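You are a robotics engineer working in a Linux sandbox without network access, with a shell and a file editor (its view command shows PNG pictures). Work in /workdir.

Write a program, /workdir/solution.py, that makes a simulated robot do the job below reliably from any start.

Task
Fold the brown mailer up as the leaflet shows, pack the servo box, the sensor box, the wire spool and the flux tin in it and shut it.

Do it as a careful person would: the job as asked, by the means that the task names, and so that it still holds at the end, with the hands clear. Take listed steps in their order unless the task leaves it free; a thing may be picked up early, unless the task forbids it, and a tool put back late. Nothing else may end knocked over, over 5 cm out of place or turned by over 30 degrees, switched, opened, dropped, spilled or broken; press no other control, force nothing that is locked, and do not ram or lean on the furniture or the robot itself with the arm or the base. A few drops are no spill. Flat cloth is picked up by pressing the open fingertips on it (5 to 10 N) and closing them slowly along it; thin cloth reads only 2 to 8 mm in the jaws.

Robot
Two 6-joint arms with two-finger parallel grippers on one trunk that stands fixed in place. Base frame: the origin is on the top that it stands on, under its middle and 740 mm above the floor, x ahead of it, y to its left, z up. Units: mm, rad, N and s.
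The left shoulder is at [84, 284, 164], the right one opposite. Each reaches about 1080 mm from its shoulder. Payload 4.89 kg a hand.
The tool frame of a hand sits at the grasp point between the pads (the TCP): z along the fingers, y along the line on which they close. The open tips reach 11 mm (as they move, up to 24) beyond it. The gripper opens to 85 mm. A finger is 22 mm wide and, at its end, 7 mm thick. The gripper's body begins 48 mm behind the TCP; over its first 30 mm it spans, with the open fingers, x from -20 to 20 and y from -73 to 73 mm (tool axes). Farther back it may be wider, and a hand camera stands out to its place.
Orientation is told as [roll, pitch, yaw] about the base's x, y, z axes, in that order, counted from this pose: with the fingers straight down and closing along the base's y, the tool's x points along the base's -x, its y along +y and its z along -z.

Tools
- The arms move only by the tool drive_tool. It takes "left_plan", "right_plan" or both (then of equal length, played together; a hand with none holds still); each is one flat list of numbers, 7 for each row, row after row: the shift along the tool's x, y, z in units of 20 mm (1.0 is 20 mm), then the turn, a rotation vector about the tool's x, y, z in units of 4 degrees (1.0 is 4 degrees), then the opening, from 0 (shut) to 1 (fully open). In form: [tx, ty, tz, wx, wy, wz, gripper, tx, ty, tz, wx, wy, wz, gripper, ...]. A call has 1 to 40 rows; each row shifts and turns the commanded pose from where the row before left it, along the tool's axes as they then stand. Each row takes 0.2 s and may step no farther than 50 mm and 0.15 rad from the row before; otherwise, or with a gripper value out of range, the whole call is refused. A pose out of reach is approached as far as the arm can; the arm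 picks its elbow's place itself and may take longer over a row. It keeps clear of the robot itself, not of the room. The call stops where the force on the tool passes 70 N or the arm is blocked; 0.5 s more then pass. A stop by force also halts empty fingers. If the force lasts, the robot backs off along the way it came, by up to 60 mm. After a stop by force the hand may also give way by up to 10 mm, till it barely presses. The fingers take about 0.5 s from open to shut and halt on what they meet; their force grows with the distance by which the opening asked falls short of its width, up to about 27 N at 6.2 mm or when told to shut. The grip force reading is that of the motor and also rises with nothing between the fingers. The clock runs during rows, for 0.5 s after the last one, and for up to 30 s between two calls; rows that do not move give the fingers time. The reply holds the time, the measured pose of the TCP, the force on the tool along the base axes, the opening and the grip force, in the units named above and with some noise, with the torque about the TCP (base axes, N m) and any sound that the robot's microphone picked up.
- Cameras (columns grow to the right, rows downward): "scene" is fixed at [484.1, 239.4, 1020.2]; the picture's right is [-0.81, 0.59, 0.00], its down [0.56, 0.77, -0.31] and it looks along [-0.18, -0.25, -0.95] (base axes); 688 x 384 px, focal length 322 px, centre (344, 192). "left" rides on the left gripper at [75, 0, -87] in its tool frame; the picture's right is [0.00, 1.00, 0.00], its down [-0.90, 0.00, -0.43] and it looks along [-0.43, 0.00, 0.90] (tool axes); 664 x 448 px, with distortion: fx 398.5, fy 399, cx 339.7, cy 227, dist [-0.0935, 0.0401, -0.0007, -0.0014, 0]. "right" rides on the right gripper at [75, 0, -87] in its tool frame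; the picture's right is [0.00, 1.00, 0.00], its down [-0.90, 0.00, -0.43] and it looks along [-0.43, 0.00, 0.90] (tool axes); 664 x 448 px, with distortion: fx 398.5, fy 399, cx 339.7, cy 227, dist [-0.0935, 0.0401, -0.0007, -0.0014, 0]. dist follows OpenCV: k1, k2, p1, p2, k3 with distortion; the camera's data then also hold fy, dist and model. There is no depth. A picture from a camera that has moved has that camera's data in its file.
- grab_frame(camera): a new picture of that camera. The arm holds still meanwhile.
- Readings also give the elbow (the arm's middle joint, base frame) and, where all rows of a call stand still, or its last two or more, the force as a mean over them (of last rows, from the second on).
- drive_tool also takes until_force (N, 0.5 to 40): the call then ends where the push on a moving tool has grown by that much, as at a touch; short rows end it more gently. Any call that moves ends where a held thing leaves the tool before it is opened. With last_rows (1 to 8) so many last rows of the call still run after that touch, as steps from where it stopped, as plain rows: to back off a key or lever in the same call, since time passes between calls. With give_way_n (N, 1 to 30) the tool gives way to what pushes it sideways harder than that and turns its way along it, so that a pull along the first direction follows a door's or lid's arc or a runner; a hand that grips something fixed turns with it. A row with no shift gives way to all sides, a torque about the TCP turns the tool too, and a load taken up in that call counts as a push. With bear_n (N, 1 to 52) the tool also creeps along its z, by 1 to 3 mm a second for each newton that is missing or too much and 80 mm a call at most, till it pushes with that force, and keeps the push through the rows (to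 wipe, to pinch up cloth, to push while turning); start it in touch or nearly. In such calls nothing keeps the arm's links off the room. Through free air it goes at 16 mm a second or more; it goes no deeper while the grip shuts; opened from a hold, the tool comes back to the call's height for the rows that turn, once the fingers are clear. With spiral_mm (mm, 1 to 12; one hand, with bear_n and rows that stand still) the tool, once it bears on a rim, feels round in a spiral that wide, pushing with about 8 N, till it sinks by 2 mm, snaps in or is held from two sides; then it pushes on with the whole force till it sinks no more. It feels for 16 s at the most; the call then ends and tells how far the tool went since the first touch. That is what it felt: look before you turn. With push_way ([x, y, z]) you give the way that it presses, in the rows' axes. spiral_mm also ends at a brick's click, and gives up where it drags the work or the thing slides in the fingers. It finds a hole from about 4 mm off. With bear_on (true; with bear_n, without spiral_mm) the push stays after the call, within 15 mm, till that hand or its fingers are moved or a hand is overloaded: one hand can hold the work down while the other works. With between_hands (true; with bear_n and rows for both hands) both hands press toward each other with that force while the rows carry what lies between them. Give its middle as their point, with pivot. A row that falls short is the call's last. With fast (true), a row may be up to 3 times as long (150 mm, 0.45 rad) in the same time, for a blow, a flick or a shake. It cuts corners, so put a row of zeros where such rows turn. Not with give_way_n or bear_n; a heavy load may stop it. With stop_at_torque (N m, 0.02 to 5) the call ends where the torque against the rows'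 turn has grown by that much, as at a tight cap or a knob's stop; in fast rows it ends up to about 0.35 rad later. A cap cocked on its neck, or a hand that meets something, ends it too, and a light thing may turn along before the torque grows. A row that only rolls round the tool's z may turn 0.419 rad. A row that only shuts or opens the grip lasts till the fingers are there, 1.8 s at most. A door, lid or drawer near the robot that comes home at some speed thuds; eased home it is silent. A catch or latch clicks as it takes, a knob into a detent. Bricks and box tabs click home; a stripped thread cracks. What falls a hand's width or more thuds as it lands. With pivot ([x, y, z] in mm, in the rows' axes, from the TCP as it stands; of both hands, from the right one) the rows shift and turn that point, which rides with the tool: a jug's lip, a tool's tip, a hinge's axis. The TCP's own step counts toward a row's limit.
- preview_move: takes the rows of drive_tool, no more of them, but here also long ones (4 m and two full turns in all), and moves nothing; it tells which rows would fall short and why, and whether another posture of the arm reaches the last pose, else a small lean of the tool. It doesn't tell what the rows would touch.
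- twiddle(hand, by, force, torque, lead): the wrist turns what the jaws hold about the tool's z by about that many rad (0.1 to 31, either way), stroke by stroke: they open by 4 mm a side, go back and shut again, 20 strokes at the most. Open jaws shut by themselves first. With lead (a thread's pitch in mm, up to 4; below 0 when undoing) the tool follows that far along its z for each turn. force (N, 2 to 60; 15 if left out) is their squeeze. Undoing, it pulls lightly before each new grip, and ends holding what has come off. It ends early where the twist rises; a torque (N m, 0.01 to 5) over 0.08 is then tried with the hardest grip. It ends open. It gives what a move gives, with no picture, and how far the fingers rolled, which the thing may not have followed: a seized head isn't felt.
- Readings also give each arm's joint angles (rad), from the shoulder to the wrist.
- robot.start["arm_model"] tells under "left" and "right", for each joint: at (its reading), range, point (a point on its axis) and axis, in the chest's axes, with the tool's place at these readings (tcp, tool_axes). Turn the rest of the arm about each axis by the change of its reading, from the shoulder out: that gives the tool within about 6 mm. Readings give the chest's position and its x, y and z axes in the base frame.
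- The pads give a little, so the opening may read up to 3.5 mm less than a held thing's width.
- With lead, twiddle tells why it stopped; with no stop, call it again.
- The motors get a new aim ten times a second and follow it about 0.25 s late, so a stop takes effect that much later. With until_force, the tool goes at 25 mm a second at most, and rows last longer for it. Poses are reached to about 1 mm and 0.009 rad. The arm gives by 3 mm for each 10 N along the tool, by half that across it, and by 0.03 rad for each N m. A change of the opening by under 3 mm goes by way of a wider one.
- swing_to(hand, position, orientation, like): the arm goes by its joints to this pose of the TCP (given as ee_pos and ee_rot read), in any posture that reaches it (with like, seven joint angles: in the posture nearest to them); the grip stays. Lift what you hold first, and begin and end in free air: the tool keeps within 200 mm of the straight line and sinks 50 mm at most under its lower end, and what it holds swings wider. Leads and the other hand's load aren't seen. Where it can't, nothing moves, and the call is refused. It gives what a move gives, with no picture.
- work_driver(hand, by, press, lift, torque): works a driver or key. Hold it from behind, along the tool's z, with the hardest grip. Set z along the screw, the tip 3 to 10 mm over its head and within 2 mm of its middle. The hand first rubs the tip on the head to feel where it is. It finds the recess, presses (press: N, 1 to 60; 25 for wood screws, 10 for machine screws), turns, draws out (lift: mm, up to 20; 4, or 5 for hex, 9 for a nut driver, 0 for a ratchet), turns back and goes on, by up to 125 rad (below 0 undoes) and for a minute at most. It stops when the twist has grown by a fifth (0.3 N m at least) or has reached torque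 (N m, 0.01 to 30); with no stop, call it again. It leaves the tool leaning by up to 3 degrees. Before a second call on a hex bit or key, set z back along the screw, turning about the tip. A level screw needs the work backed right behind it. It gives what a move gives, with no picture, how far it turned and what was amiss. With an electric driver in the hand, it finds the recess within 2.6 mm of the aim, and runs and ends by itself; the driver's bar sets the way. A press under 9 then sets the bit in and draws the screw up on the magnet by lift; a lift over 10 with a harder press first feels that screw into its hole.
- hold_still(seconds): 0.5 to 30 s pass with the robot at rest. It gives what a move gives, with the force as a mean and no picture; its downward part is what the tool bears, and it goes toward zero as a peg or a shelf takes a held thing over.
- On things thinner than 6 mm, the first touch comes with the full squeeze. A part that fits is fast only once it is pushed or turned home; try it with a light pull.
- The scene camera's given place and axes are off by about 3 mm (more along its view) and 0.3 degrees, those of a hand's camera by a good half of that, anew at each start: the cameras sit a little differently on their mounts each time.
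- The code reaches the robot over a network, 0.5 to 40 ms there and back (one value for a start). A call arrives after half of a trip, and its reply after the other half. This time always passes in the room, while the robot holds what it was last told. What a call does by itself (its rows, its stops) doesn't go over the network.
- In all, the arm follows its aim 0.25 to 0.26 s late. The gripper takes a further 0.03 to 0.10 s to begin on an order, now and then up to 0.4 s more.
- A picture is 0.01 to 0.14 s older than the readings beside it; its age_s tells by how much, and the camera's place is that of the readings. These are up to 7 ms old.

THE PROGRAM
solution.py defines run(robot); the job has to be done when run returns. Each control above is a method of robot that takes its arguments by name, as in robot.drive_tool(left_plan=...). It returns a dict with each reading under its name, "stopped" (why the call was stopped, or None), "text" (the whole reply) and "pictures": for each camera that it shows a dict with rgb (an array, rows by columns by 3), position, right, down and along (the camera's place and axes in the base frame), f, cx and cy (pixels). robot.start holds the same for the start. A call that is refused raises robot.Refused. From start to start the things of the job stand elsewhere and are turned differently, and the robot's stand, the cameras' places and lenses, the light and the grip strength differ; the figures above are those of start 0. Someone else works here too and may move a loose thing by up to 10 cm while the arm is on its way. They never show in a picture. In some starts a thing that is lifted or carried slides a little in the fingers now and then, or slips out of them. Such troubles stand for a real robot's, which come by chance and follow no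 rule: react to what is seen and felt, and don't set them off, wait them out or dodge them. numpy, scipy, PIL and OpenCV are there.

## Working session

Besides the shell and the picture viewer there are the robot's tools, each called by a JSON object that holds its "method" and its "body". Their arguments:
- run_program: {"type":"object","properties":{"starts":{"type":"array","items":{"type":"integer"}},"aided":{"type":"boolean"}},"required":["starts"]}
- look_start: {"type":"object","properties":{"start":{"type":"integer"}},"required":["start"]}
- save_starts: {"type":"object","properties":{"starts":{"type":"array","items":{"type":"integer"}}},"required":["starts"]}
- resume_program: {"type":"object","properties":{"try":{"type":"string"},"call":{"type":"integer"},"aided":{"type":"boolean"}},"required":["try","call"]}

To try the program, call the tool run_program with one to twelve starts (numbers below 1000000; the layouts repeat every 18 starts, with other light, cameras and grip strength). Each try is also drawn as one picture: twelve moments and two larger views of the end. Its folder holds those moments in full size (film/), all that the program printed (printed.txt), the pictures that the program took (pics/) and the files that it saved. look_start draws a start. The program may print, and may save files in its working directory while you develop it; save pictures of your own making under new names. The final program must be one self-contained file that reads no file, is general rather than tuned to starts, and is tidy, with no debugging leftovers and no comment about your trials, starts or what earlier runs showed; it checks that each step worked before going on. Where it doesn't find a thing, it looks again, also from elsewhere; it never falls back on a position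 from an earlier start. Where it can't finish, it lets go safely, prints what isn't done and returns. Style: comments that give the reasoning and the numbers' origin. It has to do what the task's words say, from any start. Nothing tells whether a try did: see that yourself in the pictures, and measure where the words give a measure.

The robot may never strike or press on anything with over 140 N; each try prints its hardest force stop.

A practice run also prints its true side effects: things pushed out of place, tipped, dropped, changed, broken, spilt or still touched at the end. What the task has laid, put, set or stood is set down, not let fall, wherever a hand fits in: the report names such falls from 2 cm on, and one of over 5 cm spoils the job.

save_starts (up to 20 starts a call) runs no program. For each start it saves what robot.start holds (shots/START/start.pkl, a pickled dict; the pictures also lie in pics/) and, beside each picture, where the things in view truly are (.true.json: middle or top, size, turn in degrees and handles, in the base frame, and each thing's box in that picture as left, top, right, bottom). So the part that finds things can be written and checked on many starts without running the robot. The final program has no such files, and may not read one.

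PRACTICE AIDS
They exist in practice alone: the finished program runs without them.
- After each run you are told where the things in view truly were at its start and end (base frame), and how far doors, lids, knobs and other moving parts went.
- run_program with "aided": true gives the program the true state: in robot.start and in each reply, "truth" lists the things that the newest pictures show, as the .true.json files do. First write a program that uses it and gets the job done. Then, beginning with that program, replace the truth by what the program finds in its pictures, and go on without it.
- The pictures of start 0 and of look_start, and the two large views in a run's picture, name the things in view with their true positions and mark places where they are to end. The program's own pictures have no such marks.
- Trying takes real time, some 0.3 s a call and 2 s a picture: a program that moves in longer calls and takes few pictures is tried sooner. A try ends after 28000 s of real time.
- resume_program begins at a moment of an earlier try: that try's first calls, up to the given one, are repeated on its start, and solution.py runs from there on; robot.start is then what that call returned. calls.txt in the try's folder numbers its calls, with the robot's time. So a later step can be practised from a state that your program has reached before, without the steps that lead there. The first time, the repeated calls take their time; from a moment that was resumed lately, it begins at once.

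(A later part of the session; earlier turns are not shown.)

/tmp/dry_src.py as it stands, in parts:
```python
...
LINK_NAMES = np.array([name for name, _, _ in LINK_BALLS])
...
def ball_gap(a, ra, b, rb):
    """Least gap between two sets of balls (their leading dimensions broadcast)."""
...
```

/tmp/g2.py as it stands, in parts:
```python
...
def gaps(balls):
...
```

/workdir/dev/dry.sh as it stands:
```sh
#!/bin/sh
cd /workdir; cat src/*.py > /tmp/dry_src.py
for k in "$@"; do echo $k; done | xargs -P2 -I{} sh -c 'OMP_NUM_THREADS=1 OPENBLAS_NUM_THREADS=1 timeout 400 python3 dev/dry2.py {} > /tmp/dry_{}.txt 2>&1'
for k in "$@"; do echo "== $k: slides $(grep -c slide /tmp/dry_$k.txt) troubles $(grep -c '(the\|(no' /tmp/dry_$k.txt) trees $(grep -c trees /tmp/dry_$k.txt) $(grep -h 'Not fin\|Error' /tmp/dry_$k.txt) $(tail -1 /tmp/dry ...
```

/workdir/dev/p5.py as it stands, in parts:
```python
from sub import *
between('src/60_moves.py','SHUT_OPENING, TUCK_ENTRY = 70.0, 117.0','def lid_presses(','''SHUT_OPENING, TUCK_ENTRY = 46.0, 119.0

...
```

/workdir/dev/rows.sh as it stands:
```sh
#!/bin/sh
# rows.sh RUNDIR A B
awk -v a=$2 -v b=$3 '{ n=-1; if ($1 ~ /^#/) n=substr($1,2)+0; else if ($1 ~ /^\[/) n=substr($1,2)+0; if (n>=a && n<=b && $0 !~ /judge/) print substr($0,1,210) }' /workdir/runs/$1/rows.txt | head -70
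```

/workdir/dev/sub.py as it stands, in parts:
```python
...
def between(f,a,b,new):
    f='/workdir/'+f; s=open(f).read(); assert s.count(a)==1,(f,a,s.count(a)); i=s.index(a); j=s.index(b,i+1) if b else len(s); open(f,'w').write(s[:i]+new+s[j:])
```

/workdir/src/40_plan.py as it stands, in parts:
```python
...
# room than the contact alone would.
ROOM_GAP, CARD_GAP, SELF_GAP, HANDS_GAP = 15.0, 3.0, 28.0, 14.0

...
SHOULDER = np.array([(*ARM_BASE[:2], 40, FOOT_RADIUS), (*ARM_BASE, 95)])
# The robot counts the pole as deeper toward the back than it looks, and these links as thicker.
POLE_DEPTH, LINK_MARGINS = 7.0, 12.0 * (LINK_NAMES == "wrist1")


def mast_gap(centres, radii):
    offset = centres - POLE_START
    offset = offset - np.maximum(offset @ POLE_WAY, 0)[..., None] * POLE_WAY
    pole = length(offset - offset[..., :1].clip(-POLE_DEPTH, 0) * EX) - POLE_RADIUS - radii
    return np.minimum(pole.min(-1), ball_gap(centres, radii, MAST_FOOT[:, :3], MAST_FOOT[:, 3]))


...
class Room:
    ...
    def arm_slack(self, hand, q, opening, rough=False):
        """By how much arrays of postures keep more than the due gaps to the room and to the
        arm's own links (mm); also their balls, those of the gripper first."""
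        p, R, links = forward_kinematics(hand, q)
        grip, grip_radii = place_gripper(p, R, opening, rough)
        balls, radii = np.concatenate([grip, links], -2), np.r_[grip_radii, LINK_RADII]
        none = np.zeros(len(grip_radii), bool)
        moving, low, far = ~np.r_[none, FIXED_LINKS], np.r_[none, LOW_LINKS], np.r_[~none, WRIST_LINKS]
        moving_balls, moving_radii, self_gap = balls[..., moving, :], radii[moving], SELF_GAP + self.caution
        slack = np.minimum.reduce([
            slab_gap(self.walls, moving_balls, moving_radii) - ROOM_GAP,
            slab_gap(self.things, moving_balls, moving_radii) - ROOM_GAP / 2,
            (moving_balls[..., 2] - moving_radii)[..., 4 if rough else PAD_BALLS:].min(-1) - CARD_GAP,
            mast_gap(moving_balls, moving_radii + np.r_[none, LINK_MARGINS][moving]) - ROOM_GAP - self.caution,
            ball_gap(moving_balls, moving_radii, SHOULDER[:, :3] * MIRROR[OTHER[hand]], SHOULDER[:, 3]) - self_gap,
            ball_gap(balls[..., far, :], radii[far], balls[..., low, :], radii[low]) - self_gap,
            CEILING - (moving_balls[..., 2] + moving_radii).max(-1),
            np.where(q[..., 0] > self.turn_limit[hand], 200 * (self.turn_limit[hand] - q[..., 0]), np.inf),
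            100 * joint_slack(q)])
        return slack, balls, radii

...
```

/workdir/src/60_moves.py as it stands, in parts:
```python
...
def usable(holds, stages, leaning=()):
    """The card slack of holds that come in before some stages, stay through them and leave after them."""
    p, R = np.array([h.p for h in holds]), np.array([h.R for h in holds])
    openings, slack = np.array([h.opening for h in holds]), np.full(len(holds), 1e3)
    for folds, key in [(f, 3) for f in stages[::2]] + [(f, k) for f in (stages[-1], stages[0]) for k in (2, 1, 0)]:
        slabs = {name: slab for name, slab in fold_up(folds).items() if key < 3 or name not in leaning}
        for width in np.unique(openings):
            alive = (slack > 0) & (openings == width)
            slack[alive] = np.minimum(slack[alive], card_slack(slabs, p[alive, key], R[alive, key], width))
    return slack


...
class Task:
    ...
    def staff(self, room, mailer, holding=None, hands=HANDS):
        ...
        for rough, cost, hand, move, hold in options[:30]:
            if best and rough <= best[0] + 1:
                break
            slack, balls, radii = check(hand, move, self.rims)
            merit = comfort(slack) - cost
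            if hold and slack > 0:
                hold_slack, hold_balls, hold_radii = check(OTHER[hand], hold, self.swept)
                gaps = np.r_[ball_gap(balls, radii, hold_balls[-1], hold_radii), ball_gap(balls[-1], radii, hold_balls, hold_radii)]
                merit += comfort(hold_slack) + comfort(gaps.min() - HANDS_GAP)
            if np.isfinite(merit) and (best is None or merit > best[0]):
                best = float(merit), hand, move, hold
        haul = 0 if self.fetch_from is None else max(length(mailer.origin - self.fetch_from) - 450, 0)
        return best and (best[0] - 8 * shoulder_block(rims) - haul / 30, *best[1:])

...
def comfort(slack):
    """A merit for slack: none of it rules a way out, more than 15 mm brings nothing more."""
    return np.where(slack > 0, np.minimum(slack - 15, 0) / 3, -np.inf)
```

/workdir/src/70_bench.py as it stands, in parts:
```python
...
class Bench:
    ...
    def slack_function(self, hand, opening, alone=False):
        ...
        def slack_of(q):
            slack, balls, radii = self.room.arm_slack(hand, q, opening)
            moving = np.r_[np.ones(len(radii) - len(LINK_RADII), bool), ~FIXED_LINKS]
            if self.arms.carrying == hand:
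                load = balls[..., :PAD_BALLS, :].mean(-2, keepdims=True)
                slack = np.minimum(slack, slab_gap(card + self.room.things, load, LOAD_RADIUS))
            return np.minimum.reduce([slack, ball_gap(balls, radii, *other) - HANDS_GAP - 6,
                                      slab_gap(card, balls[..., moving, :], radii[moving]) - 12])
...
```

```bash
cd /workdir && cat src/54_room.py; cat dev/rp.py
```

```text
# ---------------------------------------------------------------------------- finding the room
# Sizes as measured in the pictures.
TABLE = np.array([850.0, 1200.0])
BOARD, BOARD_TOP = np.array([190.0, 240.0]), 8.0
LEAFLET_WIDTH, LEAFLET_FOOT, LEAFLET_SLOPE = 420.0, 96.0, np.array([0, 170.0, 265.0])
MAP_REACH = 1250.0


def top_view(views, evidence, cell, height=0.0):
    """The views' mean evidence on a level plane, as a square map round the base frame's origin (rows along x)."""
    steps = np.arange(-MAP_REACH, MAP_REACH + cell / 2, cell)
    points = np.stack([*np.meshgrid(steps, steps, indexing="ij"), np.full((len(steps),) * 2, height)], -1)
    total = sum(view.read(evidence(view) * view.free, points) for view in views)
    return total / np.maximum(sum(view.read(view.free, points) for view in views), 1)


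def best_place(evidence, cell, outlines, yaws, border=0.0):
    """The (x, y, yaw) at which some outlines gather most evidence on a map while a border round
    them gathers least, and the mean evidence that they gather there."""
    half = int((max(length(np.asarray(o)).max() for o in outlines) + border) / cell) + 2
    rows, columns = [np.flatnonzero((evidence > 0.3).any(axis)) for axis in (1, 0)]
    if not len(rows):
        return np.zeros(3), 0.0
    corner = np.maximum([rows[0] - half, columns[0] - half], 0)
    evidence, best = evidence[corner[0]:rows[-1] + half, corner[1]:columns[-1] + half].astype(np.float32), (-np.inf,)
    for yaw in yaws:
        shape = np.zeros((2 * half + 1,) * 2, np.float32)
        for outline in outlines:
            corners = (np.asarray(outline) @ turn(EZ, yaw)[:2, :2].T / cell + half)[:, ::-1]
            cv2.fillConvexPoly(shape, np.round(16 * corners).astype(np.int32), 1, shift=4)
        around = cv2.dilate(shape, np.ones((2 * int(border / cell) + 1,) * 2)) - shape
        scores = cv2.filter2D(evidence, -1, shape - 0.7 * around, borderType=cv2.BORDER_CONSTANT) / shape.sum()
        best = max(best, (scores.max(), yaw, np.unravel_index(scores.argmax(), scores.shape)))
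    return np.array([*((corner + best[2]) * cell - MAP_REACH), best[1]]), best[0]


def climb(score, start, steps, rounds=4):
    """A local maximum of a function of arrays of places, by grids that get finer."""
    offsets = np.array(sorted(itertools.product((-1, 0, 1), repeat=len(start)), key=np.count_nonzero))
    place, steps = np.array(start, float), np.array(steps, float)
    for _ in range(40):
        scores = score(place + offsets * steps)
        place = place + offsets[scores.argmax()] * steps
        if scores.argmax() == 0:
            steps, rounds = steps / 2, rounds - 1
            if not rounds:
                break
    return place, scores.max()


def centred(size):
    return rectangle(-size[0] / 2, size[0] / 2, -size[1] / 2, size[1] / 2)


def find_table(views):
    # What is neither green nor brown may still lie on the table, so it counts for less.
    evidence = top_view(views, lambda v: v.green + 0.4 * v.brown - 0.5 * (1 - v.green - v.brown), 10.0)
    yaw = best_place(evidence, 10.0, [centred(TABLE)], range(0, 180, 4))[0][2]
    place = best_place(evidence, 10.0, [centred(TABLE)], yaw + np.arange(-3, 3.1, 0.5))[0]
    return Slab(place * [1, 1, 0], turn(EZ, place[2]), centred(TABLE), 0.0)


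def leaflet_slab(place):
    axes = turn(EZ, place[2])
    up = axes @ unit(LEAFLET_SLOPE)
    return Slab(place * [1, 1, 0] - LEAFLET_FOOT * axes[:, 1], np.column_stack([axes[:, 0], up, np.cross(axes[:, 0], up)]),
                rectangle(-LEAFLET_WIDTH / 2, LEAFLET_WIDTH / 2, 0, length(LEAFLET_SLOPE)), 5.0)


def find_leaflet(views, table):
    """The leaflet leans back on its stand. It has to hide the table wherever that looks white, and nowhere where it looks green."""
    maps = []
    for view in views:
        rays = view.rays(4)
        on_table = view.enlarged(table.distance(view.eye + rays * (view.eye[2] / np.maximum(-rays[..., 2:], 1e-3))) < 1)
        green = view.green * view.free > 0.5
        table_light = np.median(view.light[green]) if green.sum() > 2000 else np.median(view.light) - 0.6
        white = (1 - view.green - view.brown) * ramp(view.light - table_light, 0.2, 0.45)
        maps.append(cv2.GaussianBlur(((white * on_table - 1.5 * view.green) * view.free).astype(np.float32), (0, 0), 3))

    def score(places, count):
        across, up = np.meshgrid(*[(np.arange(n) + 0.5) / n for n in (count + count // 3, count)])
        face = np.outer(across.ravel() - 0.5, EX) * LEAFLET_WIDTH + np.outer(up.ravel(), LEAFLET_SLOPE) - LEAFLET_FOOT * EY
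        points, axes = placed(places, face)
        normals, total = axes @ unit(np.cross(EX, LEAFLET_SLOPE)), 0
        for view, image in zip(views, maps):
            # Each point stands for as much of the table as its piece of the leaflet hides.
            rays = points - view.eye
            area = np.abs(_dot(rays, normals[:, None])) / length(rays) * np.minimum(view.eye[2] / np.maximum(-rays[..., 2], 1), 2) ** 2
            total = total + (view.read(image, points) * area).mean(1)
        return total

    spots = [table.at(x, y)[:2] for x in np.arange(-330, 331, 44) for y in np.arange(-400, 401, 50)]
    facing = np.degrees(np.arctan2(*table.axes[1::-1, 0])) + 90
    places = np.array([(*spot, facing + side + off) for spot in spots for side in (0, 180) for off in range(-45, 46, 15)])
    starts = places[np.argsort(-score(places, 6))[:4]]
    return max((climb(lambda p: score(p, 18), start, (20, 20, 6)) for start in starts), key=lambda found: found[1])


def brown_map(views, table, height):
    def evidence(view):
        return view.brown - view.green - 0.3 * (1 - view.green - view.brown)
    steps = np.arange(-MAP_REACH, MAP_REACH + 2.5, 5.0)
    near = table.distance(np.stack([*np.meshgrid(steps, steps, indexing="ij"), np.zeros((len(steps),) * 2)], -1)) < 150
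    return top_view(views, evidence, 5.0, height) * near


def find_blank(views, table):
    outlines = [panel[3] for panel in PANELS.values()]
    return best_place(brown_map(views, table, CARD), 5.0, outlines, range(0, 360, 5), 15.0)


def find_board(views, table, mailer):
    for slab in mailer.slabs().values():
        views = [view.without(slab.corners()) for view in views]
    return best_place(brown_map(views, table, BOARD_TOP), 5.0, [centred(BOARD)], range(0, 180, 4), 15.0)


# The table stands in a corner. The building's parts as blocks, measured in the pictures from the table's middle:
# the ranges toward the wall behind the leaflet, toward the wall at the packing board's end, and upward.
BUILDING = {"back wall": ((425, 1400), (-3000, 3000), (-100, 2000)),
            "side wall": ((-3000, 3000), (600, 1600), (-100, 2000)),
            "shelf": ((193, 425), (-3000, 600), (728, 2000)),
            "window": ((-3000, -355), (550, 600), (215, 2000)),
            "next table's load": ((-425, 425), (-3000, -700), (-100, 110))}


def walls_by(table, leaflet, board):
    signs = np.sign(_dot(table.axes.T[:2], np.array([heading(leaflet[2] + 90), board * [1, 1, 0] - table.origin])))
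    return [Slab(table.origin + np.mean(z) * EZ, table.axes, rectangle(*x, *y) * signs, np.ptp(z) / 2) for x, y, z in BUILDING.values()]
import os; os.environ['OMP_NUM_THREADS']=os.environ['OPENBLAS_NUM_THREADS']='1'
import glob,pickle,json,sys,time
for _f in sorted(glob.glob('/workdir/src/*.py')): exec(compile(open(_f).read(),_f,'exec'))
np.set_printoptions(precision=1,suppress=True,linewidth=220)
SHORT={k:(k if isinstance(k,str) else ''.join(w[0] for w in k[0].split())+'+-'[k[1]<0]) for k in PANELS}
@functools.lru_cache(20)
def recs(d):
    R=pickle.load(open('/workdir/runs/%s/recs.pkl'%d,'rb')); fs=sorted((f[:-4] for f in glob.glob('/workdir/runs/%s/pics/*.png'%d) if '/000_' not in f),key=lambda f:int(f.split('/')[-1].split('_')[0]))
    V=[r for k,r in R if k=='view' and r['call']]
    for r,f in zip(V,fs): assert f.endswith(r['camera']),(f,r['call']); r['file']=f
    return R
def pic(d,r):
    f=r.get('file','/workdir/runs/%s/pics/000_%s'%(d,r['camera']))
    p=json.load(open(f+'.json')); p['rgb']=cv2.imread(f+'.png')[...,::-1]; return p
def view(d,r,mask=True):
    p=pic(d,r); v=View(p,r['balls'].astype(float),r['radii'].astype(float),r['camera']).corrected(r['mount']); rgb=np.ascontiguousarray(p['rgb'])
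    if 'dist' in p: rgb=cv2.undistort(rgb,np.array([[v.focal[0],0,v.centre[0]],[0,v.focal[1],v.centre[1]],[0,0,1]]),np.array(p['dist'],float))
    v.rgb=rgb; v.rec=r
    if mask and r['leaflet'] is not None: v=v.without(r['leaflet']).without(r['board'])
    return v
def overlay(v,states,cols=((0,255,0),(255,0,0),(0,0,255)),mode='rgb',text=''):
    im=v.rgb.copy() if mode=='rgb' else np.dstack([(255*v.brown).astype(np.uint8)]*3)
    im=(im*(0.55+0.45*v.free[...,None])).astype(np.uint8)
    for s,c in zip(states,cols):
        if s is None: continue
        for sl in mailer_of(s).slabs().values():
            cs=sl.corners()
            if ((cs-v.eye)@v.axes[2]).min()>1: cv2.polylines(im,[np.round(16*v.project(cs).clip(-3000,3000)).astype(np.int32)],True,c,1,cv2.LINE_AA,4)
    cv2.putText(im,text,(5,18),0,0.6,(255,255,0),2)
    return cv2.resize(im,(664,448))
def sheet(ims,name,cols=3,scale=0.75):
    ims=[cv2.resize(i,None,fx=scale,fy=scale,interpolation=cv2.INTER_AREA) for i in ims]
    ims+= [ims[0]*0]*(-len(ims)%cols)
    cv2.imwrite(name,np.vstack([np.hstack(ims[i:i+cols]) for i in range(0,len(ims),cols)])[...,::-1])
def judges(d): return [r for k,r in recs(d) if k=='judge']
def judge_at(d,call): return [j for j in judges(d) if j['views'][-1]['call']<=call][-1]
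```

```bash
cd /workdir && cp -r src /tmp/src_ctx15_start && python3 - <<'E'
from dev.sub import *
between('src/20_arm.py','# The links are wrapped in balls','LINK_RADII =','''# The links are wrapped in balls: (link, place along it from 0 to 1, radius). Those at the joints
# are as big as preview_move shows the robot to count them.
LINK_BALLS = ([("foot", t, 72) for t in (0.15, 0.55, 1)] + [("shoulder", 0.5, 72), ("shoulder", 1.05, 82)]
              + [("upper", t, 52) for t in np.linspace(0.15, 0.85, 6)]
              + [("elbow", -0.03, 80), ("elbow", 0.45, 60), ("elbow", 0.9, 60)]
              + [("fore", t, 42) for t in np.linspace(0.15, 0.87, 7)]
              + [("wrist1", -0.02, 64), ("wrist1", 0.45, 45), ("wrist1", 1, 45)]
              + [("wrist2", t, 45) for t in (-0.25, 0.4, 1)]
              + [("flange", t, 44) for t in (-0.15, 0.5)])
''')
E
cat dev/sub.py; sed -n 48,62p src/20_arm.py; dev/rows.sh runs/048_start46 395 445
```

```text
def sub(f,a,b):
    f='/workdir/'+f; s=open(f).read(); assert s.count(a)==1,(f,a,s.count(a)); open(f,'w').write(s.replace(a,b))
def between(f,a,b,new):
    f='/workdir/'+f; s=open(f).read(); assert s.count(a)==1,(f,a,s.count(a)); i=s.index(a); j=s.index(b,i+1) if b else len(s); open(f,'w').write(s[:i]+new+s[j:])
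    return np.minimum(stops, singular)


# The links are wrapped in balls: (link, place along it from 0 to 1, radius). Those at the joints
# are as big as preview_move shows the robot to count them.
LINK_BALLS = ([("foot", t, 72) for t in (0.15, 0.55, 1)] + [("shoulder", 0.5, 72), ("shoulder", 1.05, 82)]
              + [("upper", t, 52) for t in np.linspace(0.15, 0.85, 6)]
              + [("elbow", -0.03, 80), ("elbow", 0.45, 60), ("elbow", 0.9, 60)]
              + [("fore", t, 42) for t in np.linspace(0.15, 0.87, 7)]
              + [("wrist1", -0.02, 64), ("wrist1", 0.45, 45), ("wrist1", 1, 45)]
              + [("wrist2", t, 45) for t in (-0.25, 0.4, 1)]
              + [("flange", t, 44) for t in (-0.15, 0.5)])
LINK_RADII = np.array([r for _, _, r in LINK_BALLS], float)
LINK_NAMES = np.array([name for name, _, _ in LINK_BALLS])
LINK_ENDS = {"foot": (0, 1), "shoulder": (1, 2), "upper": (2, 3), "elbow": (3, 4), "fore": (4, 5),awk: fatal: cannot open file `/workdir/runs/runs/048_start46/rows.txt' for reading: No such file or directory
```

```bash
cd /workdir && python3 - <<'E'
from dev.sub import *
sub('src/40_plan.py','ROOM_GAP, CARD_GAP, SELF_GAP, HANDS_GAP = 15.0, 3.0, 28.0, 14.0','ROOM_GAP, CARD_GAP, SELF_GAP, HANDS_GAP = 15.0, 3.0, 18.0, 14.0')
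sub('src/40_plan.py','''# The robot counts the pole as deeper toward the back than it looks, and these links as thicker.
POLE_DEPTH, LINK_MARGINS = 7.0, 12.0 * (LINK_NAMES == "wrist1")
''','''POLE_DEPTH = 7.0  # the robot counts the pole as deeper toward the back than it looks
''')
sub('src/40_plan.py','mast_gap(moving_balls, moving_radii + np.r_[none, LINK_MARGINS][moving])','mast_gap(moving_balls, moving_radii)')
sub('src/70_bench.py','ball_gap(balls, radii, *other) - HANDS_GAP - 6,','ball_gap(balls, radii, *other) - HANDS_GAP - 6 - self.room.caution,')
sub('src/60_moves.py','comfort(gaps.min() - HANDS_GAP)','comfort(gaps.min() - HANDS_GAP - room.caution)')
sub('src/60_moves.py','slack[alive] = np.minimum(slack[alive], \n','slack[alive] = np.minimum(slack[alive],\n')
E
(dev/dry.sh 0 1 2 3 5 6 7 8 9 10 11 12 14 15 16 17 31 > /tmp/dry_all.txt 2>&1 &) ; dev/rows.sh 048_start46 372 445 | cut -c1-200
```

```text
 #372 r t843 [-89.  -12.4  28.7] F [-3.5 -0.7  8.1] w9.9 t-=61 i-=117 H [1.9 0.7 7.9] [0.4 0. ] -1   
 #373 r t845 [-89.3 -12.5  28.8] F [ 0.2 -0.   0.8] w33.6 fe-=89 o-=89 t-=58 i-=108 H [ 2.6 -0.6  8. ] [0.4 0. ] -1   
 #374 r t846 [-84.1 -12.8  98.9] F [ 0.9  0.4 -1.2] w33.6 o+=0 be-=88 o-=51 t-=37 i-=69 H [-0.7 -1.6  6.8] [0.4 0. ] -1   
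 #375 r t848 [-84.5 -11.4  88.6] F [ 0.  -0.2  0.4] w0.0 o-=41 t-=41 i-=81 H [-0.3 -0.1  6.1] [0.4 0. ] 0   
 #376 r t850 [-83.1 -11.1  87.3] F [1.8 0.4 3.4] w0.0 o-=42 i-=82 H [-0.2 -0.5  0.8] [ 0.5 -1. ] 0  stopped in row 7 (right hand): the force on the tool changed by as much as was asked; the commanded 
 #377 r t852 [-83.7 -11.1  87.1] F [0.8 0.1 4.6] w0.0 fe-=86 o-=41 H [0.1 0.3 0. ] [ 0.5 -1. ] 0   
 #378 r t853 [-87.6 -12.1  98.8] F [0.3 0.5 0.4] w0.0 fe-=85 o-=42 t-=38 i-=72 H [-1.5 -0.2 -0.6] [0.4 0. ] 0   
 #379 r t854 [-87.6 -13.9 108.3] F [ 0.8  0.2 -1.1] w0.0 t-=37 i-=69 H [-0.5  0.5 -0.3] [0.4 0. ] 0  stopped in row 1 (right hand): the held thing left the tool; the commanded pose is now the measured
 #380 r t855 [-87.1 -16.1 118.4] F [-1.   0.5  0.2] w0.0  H [ 1.3 -0.5  0.6] [0.4 0. ] 0   
 #381 l t856 [91.  25.8 44. ] F [-0.   0.2  0.1] w23.8 back=78 be+=87 H [-0.   0.3  0.2] [0.4 0. ] 0   
 #382 l t858 [91.3 18.5 58.6] F [ 0.4  0.3 -0.7] w23.8  H [ 0.2  0.6 -0.1] [0.4 0. ] 0   
 #383 l t859 [ 91.3 -21.5 134.2] F [-0.4 -0.3 -0.5] w23.8  H [-0.6  0.6 -0.3] [0.4 0. ] 0   
 #384 r t868 [-90.  -37.6 313. ] F [-0.4 -0.9 -0.1] w0.0  H [ 0.8 -0.2  0.4] [0.4 0. ] 0   
 #385 r t869 [-95.3 -43.  331.8] F [ 0.1  0.1 -0. ] w0.0  H [-0.4 -0.1  0.6] [0.4 0. ] 0   
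 #387 r t876 [-120.6  -14.3  329.8] F [-0.   0.2 -0.2] w0.0  H [ 0.2 -0.7  0.5] [1.3 0.1] 0   
[388 t876]     look err [-1.5 -0.4 -0.4] back=79(+1) o-=42(+0) t-=42(+0) i-=67(+0) 
 #389 l t879 [ 90.4  -0.7 144.8] F [ 0.3  0.1 -0.1] w23.8  H [-0.7  0.7 -0.4] [1.5 0.4] 0   
[390 t879]     glance m0.99 s0.03 moved [ 0.6  0.4 -0.3] err [-1.1 -0.9 -0.7]  
 #392 l t881 [90.4 26.6 64.6] F [-1.1 -0.1 -0.5] w23.8  H [0.3 0.2 0.1] [1.1 1. ] 1   
 #393 l t882 [89.9 32.5 50.1] F [-0.1  0.3 -0.6] w23.8  H [-0.8 -0.2  0.7] [1.1 1. ] 1   
 #394 l t884 [89.9 32.5 50.1] F [ 0.2 -0.2  0.2] w2.6 be+=90 H [-0.5  0.5  0.7] [0.1 0.8] -0   
 #395 l t885 [89.9 24.4 45.7] F [ 0.4 -0.6 -1. ] w2.6 back=87 be+=89 H [-0.1  0.5 -0.6] [-1.   1.7] -1   
 #396 l t887 [89.7 24.9 45.4] F [ 1.1 -1.5  5. ] w2.6  H [-0.2 -0.2 -0.3] [-1.   1.7] -0   
 #397 l t888 [89.7 24.9 45.4] F [ 1.4 -0.5  5.2] w2.6  H [0.1 0.4 0.2] [-1.   1.7] -0   
 #398 l t889 [89.6 24.9 45.4] F [ 1.4 -1.1  5.3] w2.6  H [ 0.3 -0.1 -1.1] [-1.   1.7] -0   
 #399 l t890 [89.6 25.5 45.4] F [ 1.5 -2.7  8.3] w2.6  H [1.  0.1 0.2] [-1.1  2.7] -0   
 #400 r t895 [-144.1    0.3  123.9] F [ 0.1  0.1 -0.4] w80.4 be+=89 H [ 0.9 -2.   8.3] [-1.1  2.7] -0   
[401 t895]     glance m1.00 s0.00 moved [-2.  -0.1 -0.7] err [ 0.8 -0.7 -0.4] t-=38(+4) 
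[402 t895]   prepared right [-106.4    0.    58.5] [ 37.5  -0.  -92.7] hold (array([90. , 25.4, 45.6]), array([  0. ,  47.4, -88. ])) cpu 89 real 2219 mem 247
[402 t895] roll the left side in
 #403 r t899 [-118.8   -0.5   58.8] F [-0.   0.2  0.2] w80.4  H [ 0.6 -1.8  9.8] [-0.8  0.7] 0   
 #404 r t901 [-63.4   0.4  77.6] F [-0.6 -0.5  0.1] w80.8 fe-=89 be-=89 o-=88 H [ 1.8 -1.8  7.8] [-0.8  0.7] 0   
 #405 r t902 [-67.3   0.1  79.8] F [-0.6 -0.4 -1.5] w72.8  H [ 2.3 -1.   7.9] [ 0.3 -0.2] 0   
 #406 r t903 [-71.5   0.   80.7] F [-1.4 -0.3 -0.5] w65.1  H [ 4.3 -0.8  8.6] [ 1.3 -0. ] 0   
 #407 r t904 [-75.9   0.1  81.1] F [-0.2 -0.3  0.2] w58.1 be+=90 o-=87 H [2.4 0.  6.9] [ 1.3 -0. ] 1   
 #408 r t905 [-79.8  -0.3  81.9] F [-1.4 -0.8  0.4] w50.3 o-=87 H [ 3.1 -1.1  8.4] [ 1.3 -0. ] 1   
 #409 r t906 [-83.4  -0.5  81.6] F [-1.2 -0.2  0.3] w43.7 o-=87 H [3.2 0.4 8.1] [ 1.3 -0. ] 1   
 #410 r t907 [-87.5  -0.6  81.5] F [-1.9 -1.1 -0.5] w35.4  H [2.8 0.3 8.2] [ 1.3 -0. ] 1   
 #411 r t908 [-90.8  -0.9  81.3] F [-0.5 -0.1  0. ] w28.0 o-=88 H [ 3.4 -0.3  7.7] [ 1.3 -0. ] 1   
 #412 r t909 [-95.3  -0.   80.8] F [-1.  -0.6 -0.6] w20.7 o-=87 H [ 3.8 -0.2  8.1] [ 1.3 -0. ] 1   
 #413 r t910 [-93.8   0.3  78. ] F [-1.   0.2 -0.2] w14.4 t-=49 i-=94 H [ 0.5 -0.3  0.5] [ 1.3 -0. ] 1  stopped in row 5 (right hand): the held thing left the tool; the commanded pose is now the measu
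 #414 l t911 [90.  25.4 45.2] F [1.8 0.3 8.9] w2.6 t-=49 H [ 0.5  0.1 -0.1] [ 1.3 -0. ] 1   
 #415 r t912 [-88.7   0.   74.2] F [-0.4  0.2  4. ] w13.9 o-=88 t-=57 i-=101 H [ 1.6 -0.5  8.3] [ 1.3 -0. ] 1   
 #416 r t916 [-88.7  -0.1  74.1] F [-0.3  1.2  3.6] w13.9 o+=0 H [ 2.3 -0.6  9.5] [ 1.3 -0. ] 1   
 #417 r t918 [-88.3  -0.   36.7] F [1.3 0.1 0.2] w13.4 front=86 fe-=89 be-=89 o-=90 t-=60 i-=115 H [ 1.8 -0.3  8.7] [ 1.3 -0. ] 1   
 #418 r t919 [-90.3   0.2  36.4] F [ 3.2  1.9 -0.3] w9.7 be+=90 t-=61 i-=118 H [ 0.1 -0.9  7.6] [ 0.3 -0.2] 1   
 #419 r t920 [-90.4   0.1  36.4] F [2.8 2.2 0. ] w9.7  H [-0.2 -1.3  8.4] [ 0.3 -0.2] 1   
 #420 r t922 [-90.4   0.1  36.4] F [ 2.7  2.3 -0.3] w9.7  H [-1.  -1.8  7.7] [ 0.3 -0.2] 1   
 #421 r t923 [-90.4   0.3  36.2] F [-3.5 -3.6 19.7] w9.7 t-=61 H [-1.1 -1.6  7.9] [ 0.3 -0.2] 0   
 #422 r t925 [-90.1   0.5  35.4] F [-5.4 -5.  28.7] w9.7 t-=63 i-=116 H [-0.6 -0.9  8.1] [ 0.3 -0.2] 0   
 #423 r t926 [-90.2   0.6  35.4] F [0.3 1.2 0.3] w9.1 i-=116 H [-1.4 -0.8  8.4] [-0.7 -0.3] 0   
 #424 r t927 [-89.8   0.8  35.6] F [1.1 0.7 0.1] w10.8 t-=62 H [-0.2  0.2  7.3] [-0.7 -0.3] 0   
 #425 r t929 [-89.6   0.8  35.7] F [0.7 0.3 0.3] w33.7 fe-=89 be-=89 o-=89 t-=57 i-=107 H [-0.6 -0.3  8.6] [-0.8  0.7] 0   
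 #426 r t930 [-87.3  -0.7  98. ] F [-0.6 -0.2 -0.3] w33.6 be+=89 o+=0 fe-=88 be-=87 o-=51 t-=37 i-=70 H [-0.8  0.1  7. ] [-1.9  1.6] -1   
 #427 r t932 [-86.9  -0.4  88.7] F [ 0.1 -0.   0.5] w0.0 o-=41 t-=40 i-=80 H [-1.3 -0.4  7.2] [-1.9  1.6] -1   
 #428 r t934 [-85.3  -0.3  86. ] F [-0.1  0.2  3. ] w0.0 o-=42 t-=40 i-=82 H [-1.  -1.2 -0.1] [-1.9  1.6] -1  stopped in row 8 (right hand): the force on the tool changed by as much as was asked; the 
 #429 l t934 [89.  25.1 45.2] F [-0.9 -0.4  8.3] w2.6 fe-=88 H [-0.1  0.2  3.5] [-1.9  1.6] -1   
 #430 l t937 [89.  25.1 45.2] F [-1.  -0.3  8. ] w2.6  H [0.2 0.3 3.7] [-1.9  1.6] -1   
 #431 r t938 [-87.5  -0.7  97.5] F [-0.2  0.4  0.1] w0.0 fe-=88 t-=38 i-=72 H [-0.3 -0.2  1.4] [-1.9  1.6] -1  stopped in row 3 (right hand): the held thing left the tool; the commanded pose is now th
 #432 l t939 [89.1 25.  45.2] F [-1.6  0.1  7.6] w2.6  H [ 0.4 -1.5 -0.1] [-1.9  1.6] -1   
 #433 r t940 [-87.5  -0.7  97.4] F [-0.9  0.4  1.1] w0.0  H [ 0.1 -0.7  8.2] [-1.9  1.6] -1   
 #434 r t941 [-87.6  -0.3 118. ] F [0.2 0.2 0. ] w0.0 i-=70 H [ 0.  -0.8  8.6] [-1.9  1.6] -1   
 #435 l t942 [89.2 24.9 45.2] F [ 0.  -0.   0.2] w23.9 back=78 be+=87 H [ 0.5 -0.6  0. ] [-2.   2.6] -1   
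 #436 l t944 [90.4 17.7 58.8] F [ 0.3 -0.2  0.9] w23.9  H [ 0.8 -0.7  0.1] [-2.   2.6] -1   
 #437 l t945 [ 90.4 -23.4 133.7] F [-0.1 -0.5 -0.4] w23.9  H [-0.1 -0.5 -0.1] [-2.   2.6] -1   
 #438 r t948 [-93.6 -44.6 331.4] F [-0.4 -0.4  0.2] w0.0  H [-0.5  0.   0.2] [-2.   2.6] -1   
 #440 r t956 [-135.8   43.1  327.5] F [ 0.1  0.3 -0.1] w0.0  H [-0.2  0.5 -0.1] [0.9 0.3] 0   
[441 t956]     look err [-0.9 -0.6 -0. ] back=79(+1) o-=42(+0) t-=45(+0) i-=63(+0) 
 #442 l t958 [ 90.3  -0.6 144.2] F [-0.3  0.2 -0.2] w23.9  H [0.7 0.3 0. ] [0.9 0.6] 0   
[443 t958]     glance m1.00 s0.04 moved [ 0.5  0.1 -0.2] err [-0.7 -1.  -0.2]  
```

```bash
cd /workdir && cat dev/rolls.py; python3 dev/rolls.py 048 2>&1 | cut -c1-220 | head -40; grep -n "roll the" runs/048_start46/log.txt
```

```text
import re,sys,glob
for d in sorted(glob.glob('/workdir/runs/%s_start*'%sys.argv[1])):
    L=open(d+'/rows.txt').read().split('\n'); F={}; cur=None
    for i,l in enumerate(L):
        if l.startswith(' #'):
            for k,v in re.findall(r' (\w+[+-]?)=(-?\d+)',l): F[k]=int(v)
            if cur:
                cur['n']+=1
                s=cur['s']
                if cur['n']==2: cur['sweep']=(F.get('o'+s),F.get('t'+s),F.get('i'+s),'f',F.get('front'),'b',F.get('back'),'fe',F.get('fe'+s),'be',F.get('be'+s))
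                if 'lick' in l: cur['click']=cur['n']
        m=re.search(r'roll the (\w+) side in$',l)
        if m:
            s='+' if m[1]=='right' else '-'
            p=re.sub(r'array|cpu.*|prepared|\s+',' ',L[i-1]); g=re.search(r'err (\[.*?\])',L[i-2])
            cur=dict(n=0,s=s,p=re.sub(r'\s+',' ',p),pre=(F.get('o'+s),F.get('t'+s),F.get('i'+s)),g=g and g[1])
        elif cur and ('look err' in l or '] (' in l):
            if cur['pre'][1]<20: print(d[-2:],cur['s'],cur['p'],cur['g'],cur['pre'],cur.get('sweep'),'click',cur.get('click'))
            cur=None
38 + [262 t618] left [207. -13.8 84.8] [-34.2 16.3 -92.5] hold ( ([-90. , 33.2, 48.1]), ([ 0. , 14.4, -99. ]))  [-1.6 -0.4 -2. ] (47, 1, 1) (90, 99, 49, 'f', 87, 'b', 88, 'fe', 89, 'be', 89) click 11
38 - [322 t747] left [-207.5 0. 84.6] [ 34.2 -0. -94. ] hold ( ([89.8, 20. , 51.8]), ([ 0., 0., -100.]))  [-0.6 -1.6  0. ] (47, 1, 1) (90, 99, 53, 'f', 89, 'b', 88, 'fe', 89, 'be', 89) click 11
41 - [267 t628] left [-208. -3.8 83.8] [ 34.2 16.3 -92.5] hold ( ([90. , 23.2, 48.4]), ([ 0. , 14.4, -99. ]))  [-0.4 -0.   0.7] (46, 1, 1) (90, 99, 52, 'f', 88, 'b', 87, 'fe', 90, 'be', 89) click 9
41 + [342 t765] left [206.7 -0. 85.4] [-34.2 0. -94. ] hold ( ([-89.8, -20. , 51.8]), ([ 0., 0., -100.]))  [ 0.9 -0.8  0.5] (48, 1, 1) (90, 99, 52, 'f', 89, 'b', 89, 'fe', 89, 'be', 89) click 13
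43 - [268 t606] left [-207.8 -3.8 84. ] [ 34.2 16.3 -92.5] hold ( ([90. , 23.2, 48.4]), ([ 0. , 14.4, -99. ]))  [-0.9  0.3  1.3] (47, 1, 1) (90, 99, 49, 'f', 88, 'b', 87, 'fe', 89, 'be', 89) click 12
43 + [329 t723] right [205.3 -13.8 79.1] [-50. 15. -85.3] hold ( ([-89.8, 0. , 51.8]), ([ 0., 0., -100.]))  [0.5 2.  0.2] (47, 1, 1) (90, 99, 52, 'f', 89, 'b', 88, 'fe', 89, 'be', 89) click 11
44 + [384 t814] right [204.2 -0. 80.6] [-50. 0. -86.6] hold ( ([-90. , 33.2, 48.1]), ([ 0. , 14.4, -99. ]))  [ 0.1 -1.5 -0.5] (48, 1, 1) (90, 99, 52, 'f', 87, 'b', 88, 'fe', 89, 'be', 89) click 12
44 - [434 t921] left [-208.3 -7.2 82. ] [ 34.2 32.1 -88.3] hold ( ([89.8, 20. , 51.8]), ([ 0., 0., -100.]))  [-0.7 -0.2  0.6] (46, 1, 1) (90, 98, 51, 'f', 87, 'b', 88, 'fe', 89, 'be', 89) click 12
46 - [358 t810] right [-205.1 -13.8 86.4] [ 34.2 16.3 -92.5] hold ( ([90. , 25.4, 45.6]), ([ 0. , 47.4, -88. ]))  [-0.2 -1.   0.7] (46, 1, 1) (90, 67, 83, 'f', 87, 'b', 92, 'fe', 89, 'be', 89) click None
47 - [411 t891] left [-205.2 0. 79.7] [ 50. -0. -86.6] hold ( ([90. , 33.2, 48.1]), ([ 0. , 14.4, -99. ]))  [-0.5 -0.6  0.2] (46, 1, 1) (90, 99, 52, 'f', 86, 'b', 87, 'fe', 89, 'be', 89) click 11
47 + [480 t1034] left [207. -7.2 83.1] [-34.2 32.1 -88.3] hold ( ([-89.8, 13.8, 51. ]), ([ 0. , 25.9, -96.6]))  [-0.  -0.4  0.2] (47, 1, 1) (90, 99, 51, 'f', 89, 'b', 87, 'fe', 89, 'be', 89) click 11
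50 - [394 t884] right [-205.8 0. 79.2] [ 50. -0. -86.6] hold ( ([90. , 33.2, 48.1]), ([ 0. , 14.4, -99. ]))  [-0.6 -0.9  0.8] (46, 1, 1) (88, 94, 60, 'f', 89, 'b', 84, 'fe', 89, 'be', 89) click 14
50 + [457 t1011] right [204.6 -0. 80.2] [-50. 0. -86.6] hold ( ([-89.8, -20. , 51.8]), ([ 0., 0., -100.]))  [ 1.8 -0.3 -0.1] (46, 1, 1) (90, 95, 54, 'f', 89, 'b', 84, 'fe', 89, 'be', 89) click 12
51 - [448 t984] right [-207. -7.2 83.1] [ 34.2 32.1 -88.3] hold ( ([90. , 29.2, 47.2]), ([ 0. , 31.4, -94.9]))  [-0.4 -0.6  0.5] (48, 1, 1) (90, 99, 51, 'f', 87, 'b', 87, 'fe', 89, 'be', 89) click 13
51 + [518 t1120] right [207.3 -7.2 82.8] [-34.2 32.1 -88.3] hold ( ([-89.8, -11.9, 48.6]), ([ 0. , 50. , -86.6]))  [-0.6  0.3 -0.2] (47, 1, 1) (90, 99, 51, 'f', 90, 'b', 87, 'fe', 89, 'be', 89) click 11
52 - [326 t708] right [-205.1 -6.6 77.5] [ 50. 29.6 -81.4] hold ( ([90. , 19.2, 47.5]), ([ 0. , 31.4, -94.9]))  [ 0.8 -2.5  1.1] (46, 1, 1) (90, 99, 48, 'f', 87, 'b', 88, 'fe', 89, 'be', 89) click 12
52 + [386 t830] right [205.1 -6.6 77.5] [-50. 29.6 -81.4] hold ( ([-89.8, -20. , 51.8]), ([ 0., 0., -100.]))  [-0.1 -0.6 -0.1] (48, 1, 1) (90, 99, 49, 'f', 89, 'b', 89, 'fe', 89, 'be', 89) click 11
117:[358 t810] roll the left side in
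124:[402 t895] roll the left side in
131:[453 t973] roll the left side in
138:[503 t1049] roll the left side in
145:[554 t1127] roll the left side in
149:[591 t1192] Not finished: 5 tries to roll the left side in failed.
```

```bash
cd /workdir && dev/rows.sh 048_start46 346 364 | cut -c1-190; echo; dev/rows.sh 048_start52 313 331 | cut -c1-190; cat /tmp/dry_all.txt
```

```text
 #346 r t791 [-26.7 -58.1 152.3] F [ 1.1  0.6 -0.2] w26.2  H [ 0.6 -0.7 -0.2] [ 2.5 -1.6] 0   
 #347 r t792 [-115.  -100.7  173.4] F [ 0.3 -0.3 -0.2] w26.2  H [-0.5  0.3  0.3] [ 2.5 -1.6] 0   
 #348 l t798 [ 90.8  24.6 149.1] F [-0.6  0.1 -0.4] w23.8  H [-0.6 -0.4  0.5] [ 2.5 -1.6] 0   
[349 t798]     glance m1.00 s0.03 moved [ 1.6  0.9 -0.7] err [-1.5  0.  -0.9] back=74(-4) 
 #351 l t800 [90.1 39.5 65.6] F [-0.2 -0.  -0.7] w23.8  H [-0.1  0.7 -0.2] [ 1.5 -0. ] 1   
 #352 l t801 [90.5 41.8 51.3] F [ 0.  -0.2 -0. ] w23.8  H [ 1.  -0.5  0.9] [ 1.5 -0. ] 1   
 #353 l t803 [90.5 41.8 51.3] F [-0.   0.1  0.4] w3.3 be+=89 H [ 0.5 -0.6 -0.2] [0.4 0.9] -0   
 #354 l t805 [90.2 25.8 44. ] F [-0.3 -0.9  0.9] w3.3 back=92 be+=88 H [ 0.6  0.2 -0.7] [-0.6  0.8] -1   
 #355 l t806 [90.5 26.1 44. ] F [1.2 0.3 6.5] w3.3  H [0.1 1.2 0. ] [-0.7  1.8] -1   
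 #356 r t810 [-243.1  -24.5  141.7] F [-0.6 -0.   0.3] w56.0  H [1.5 1.6 6.6] [-0.7  1.8] -1   
[357 t810]     glance m1.00 s0.00 moved [-0.9 -0.8 -0.4] err [-0.2 -1.   0.7]  
[358 t810]   prepared right [-205.1  -13.8   86.4] [ 34.2  16.3 -92.5] hold (array([90. , 25.4, 45.6]), array([  0. ,  47.4, -88. ])) cpu 87 real 2018 mem 247
[358 t810] roll the left side in
 #359 r t813 [-223.9  -16.2   85.2] F [ 0.3 -0.7 -0.4] w56.0  H [1.  0.3 7. ] [0.2 1. ] -1   
 #360 r t821 [-88.3 -11.7  36.9] F [0.6 0.3 1.1] w56.0 fe-=89 be-=89 o-=90 t-=67 i-=83 H [0.6 2.1 7.1] [0.2 1. ] -1   
 #361 r t825 [-88.2 -11.8  37.1] F [1.  0.3 0.9] w56.0  H [0.7 2.  6.6] [0.2 1. ] -1   
 #362 r t826 [-77.2 -12.5  35.6] F [-3.9 -0.5  1.6] w35.1 fe-=89 o-=89 t-=65 i-=87 H [2.2 0.8 6.9] [0.4 0. ] -1   
 #363 r t827 [-80.1 -12.7  35.7] F [-1.3 -2.   0.8] w26.3 be+=89 fe-=89 o-=89 t-=64 i-=97 H [3.7 1.1 8.4] [1.3 0.1] -1   
 #364 r t828 [-83.8 -12.5  36.5] F [-1.7 -1.1 -1.1] w18.5 be+=89 i-=105 H [4.3 0.9 7.8] [1.3 0.1] -1   

[313 t693]     look err [-0.2 -0.2  0.1]  
 #314 l t697 [ 88.1   9.8 151.9] F [-0.1 -0.  -0.2] w24.0  H [ 0.3  0.  -0.1] [0.2 0.2] -0   
[315 t697]     glance m1.00 s0.01 moved [-0.   0.5 -0. ] err [ 0.3 -0.3  0.1]  
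 #317 l t699 [88.3 22.8 67.3] F [-0.2 -0.2 -0.3] w24.0  H [-0.4 -0.3 -0.2] [-0.3  0.3] -0   
 #318 l t700 [89.7 26.6 51.9] F [-0.2 -0.2 -0. ] w24.0  H [ 1.2  0.1 -0.3] [-0.3  0.3] -0   
 #319 l t702 [89.7 26.6 51.8] F [-0.2 -0.3  0. ] w2.9 be+=90 H [-0.1 -0.3 -0.4] [-0.3  0.3] -0   
 #320 l t703 [89.6 19.3 46.9] F [0.5 1.  0.5] w2.9 back=88 be+=89 H [ 0.7 -0.  -0.9] [-0.7  2.5] -1   
 #321 l t704 [89.7 19.2 46. ] F [ 0.6 -0.1  4.9] w2.9 back=88 be+=89 H [-0.1 -0.7 -0.3] [-0.7  2.5] -1   
 #322 l t706 [89.7 19.2 46. ] F [-0.  -1.8  5.9] w2.9 be+=89 H [0.  0.5 0.4] [-0.7  2.5] -1   
 #323 l t707 [89.6 19.1 45.9] F [0.8 0.3 6. ] w2.9 be+=89 H [-0.7  0.1  0.3] [-0.7  2.5] -1   
 #324 r t708 [-254.8  -24.5  127.7] F [-0.1  0.1 -0.1] w55.4  H [-0.6  0.2  5.8] [-0.7  2.5] -1   
[325 t708]     glance m0.56 s0.00 moved [0. 0. 0.] err [ 0.8 -2.5  1.1]  
[326 t708]   prepared right [-205.1   -6.6   77.5] [ 50.   29.6 -81.4] hold (array([90. , 19.2, 47.5]), array([  0. ,  31.4, -94.9])) cpu 61 real 1874 mem 247
[326 t708] roll the left side in
 #327 r t711 [-223.6   -6.3   78.8] F [0.7 0.3 0.8] w55.4  H [ 1.6 -0.2  5.8] [-0.7  2.5] -1   
 #328 r t720 [-90.   -0.8  39.4] F [2.  0.2 3. ] w56.0 be+=88 fe-=89 be-=89 o-=90 t-=99 i-=48 H [1.3 0.4 6.4] [-1.4  3.7] -2   
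 #329 r t723 [-90.   -0.8  39.4] F [ 1.1 -0.5  1.4] w56.0  H [ 0.3 -0.1  5.3] [-2.4  4. ] -2   
 #330 r t724 [-80.   -1.6  37.8] F [-1.1  0.3  1.3] w34.9 i-=51 H [0.1 0.5 5.7] [-2.4  4. ] -2   
 #331 r t726 [-83.   -1.3  38.4] F [-0.9 -0.3  1.2] w27.2 t-=98 i-=60 H [ 0.4 -0.   1.1] [-1.1  4.7] -2  stopped in row 3 (right hand): the held thing left the tool; the commanded pose is no
```

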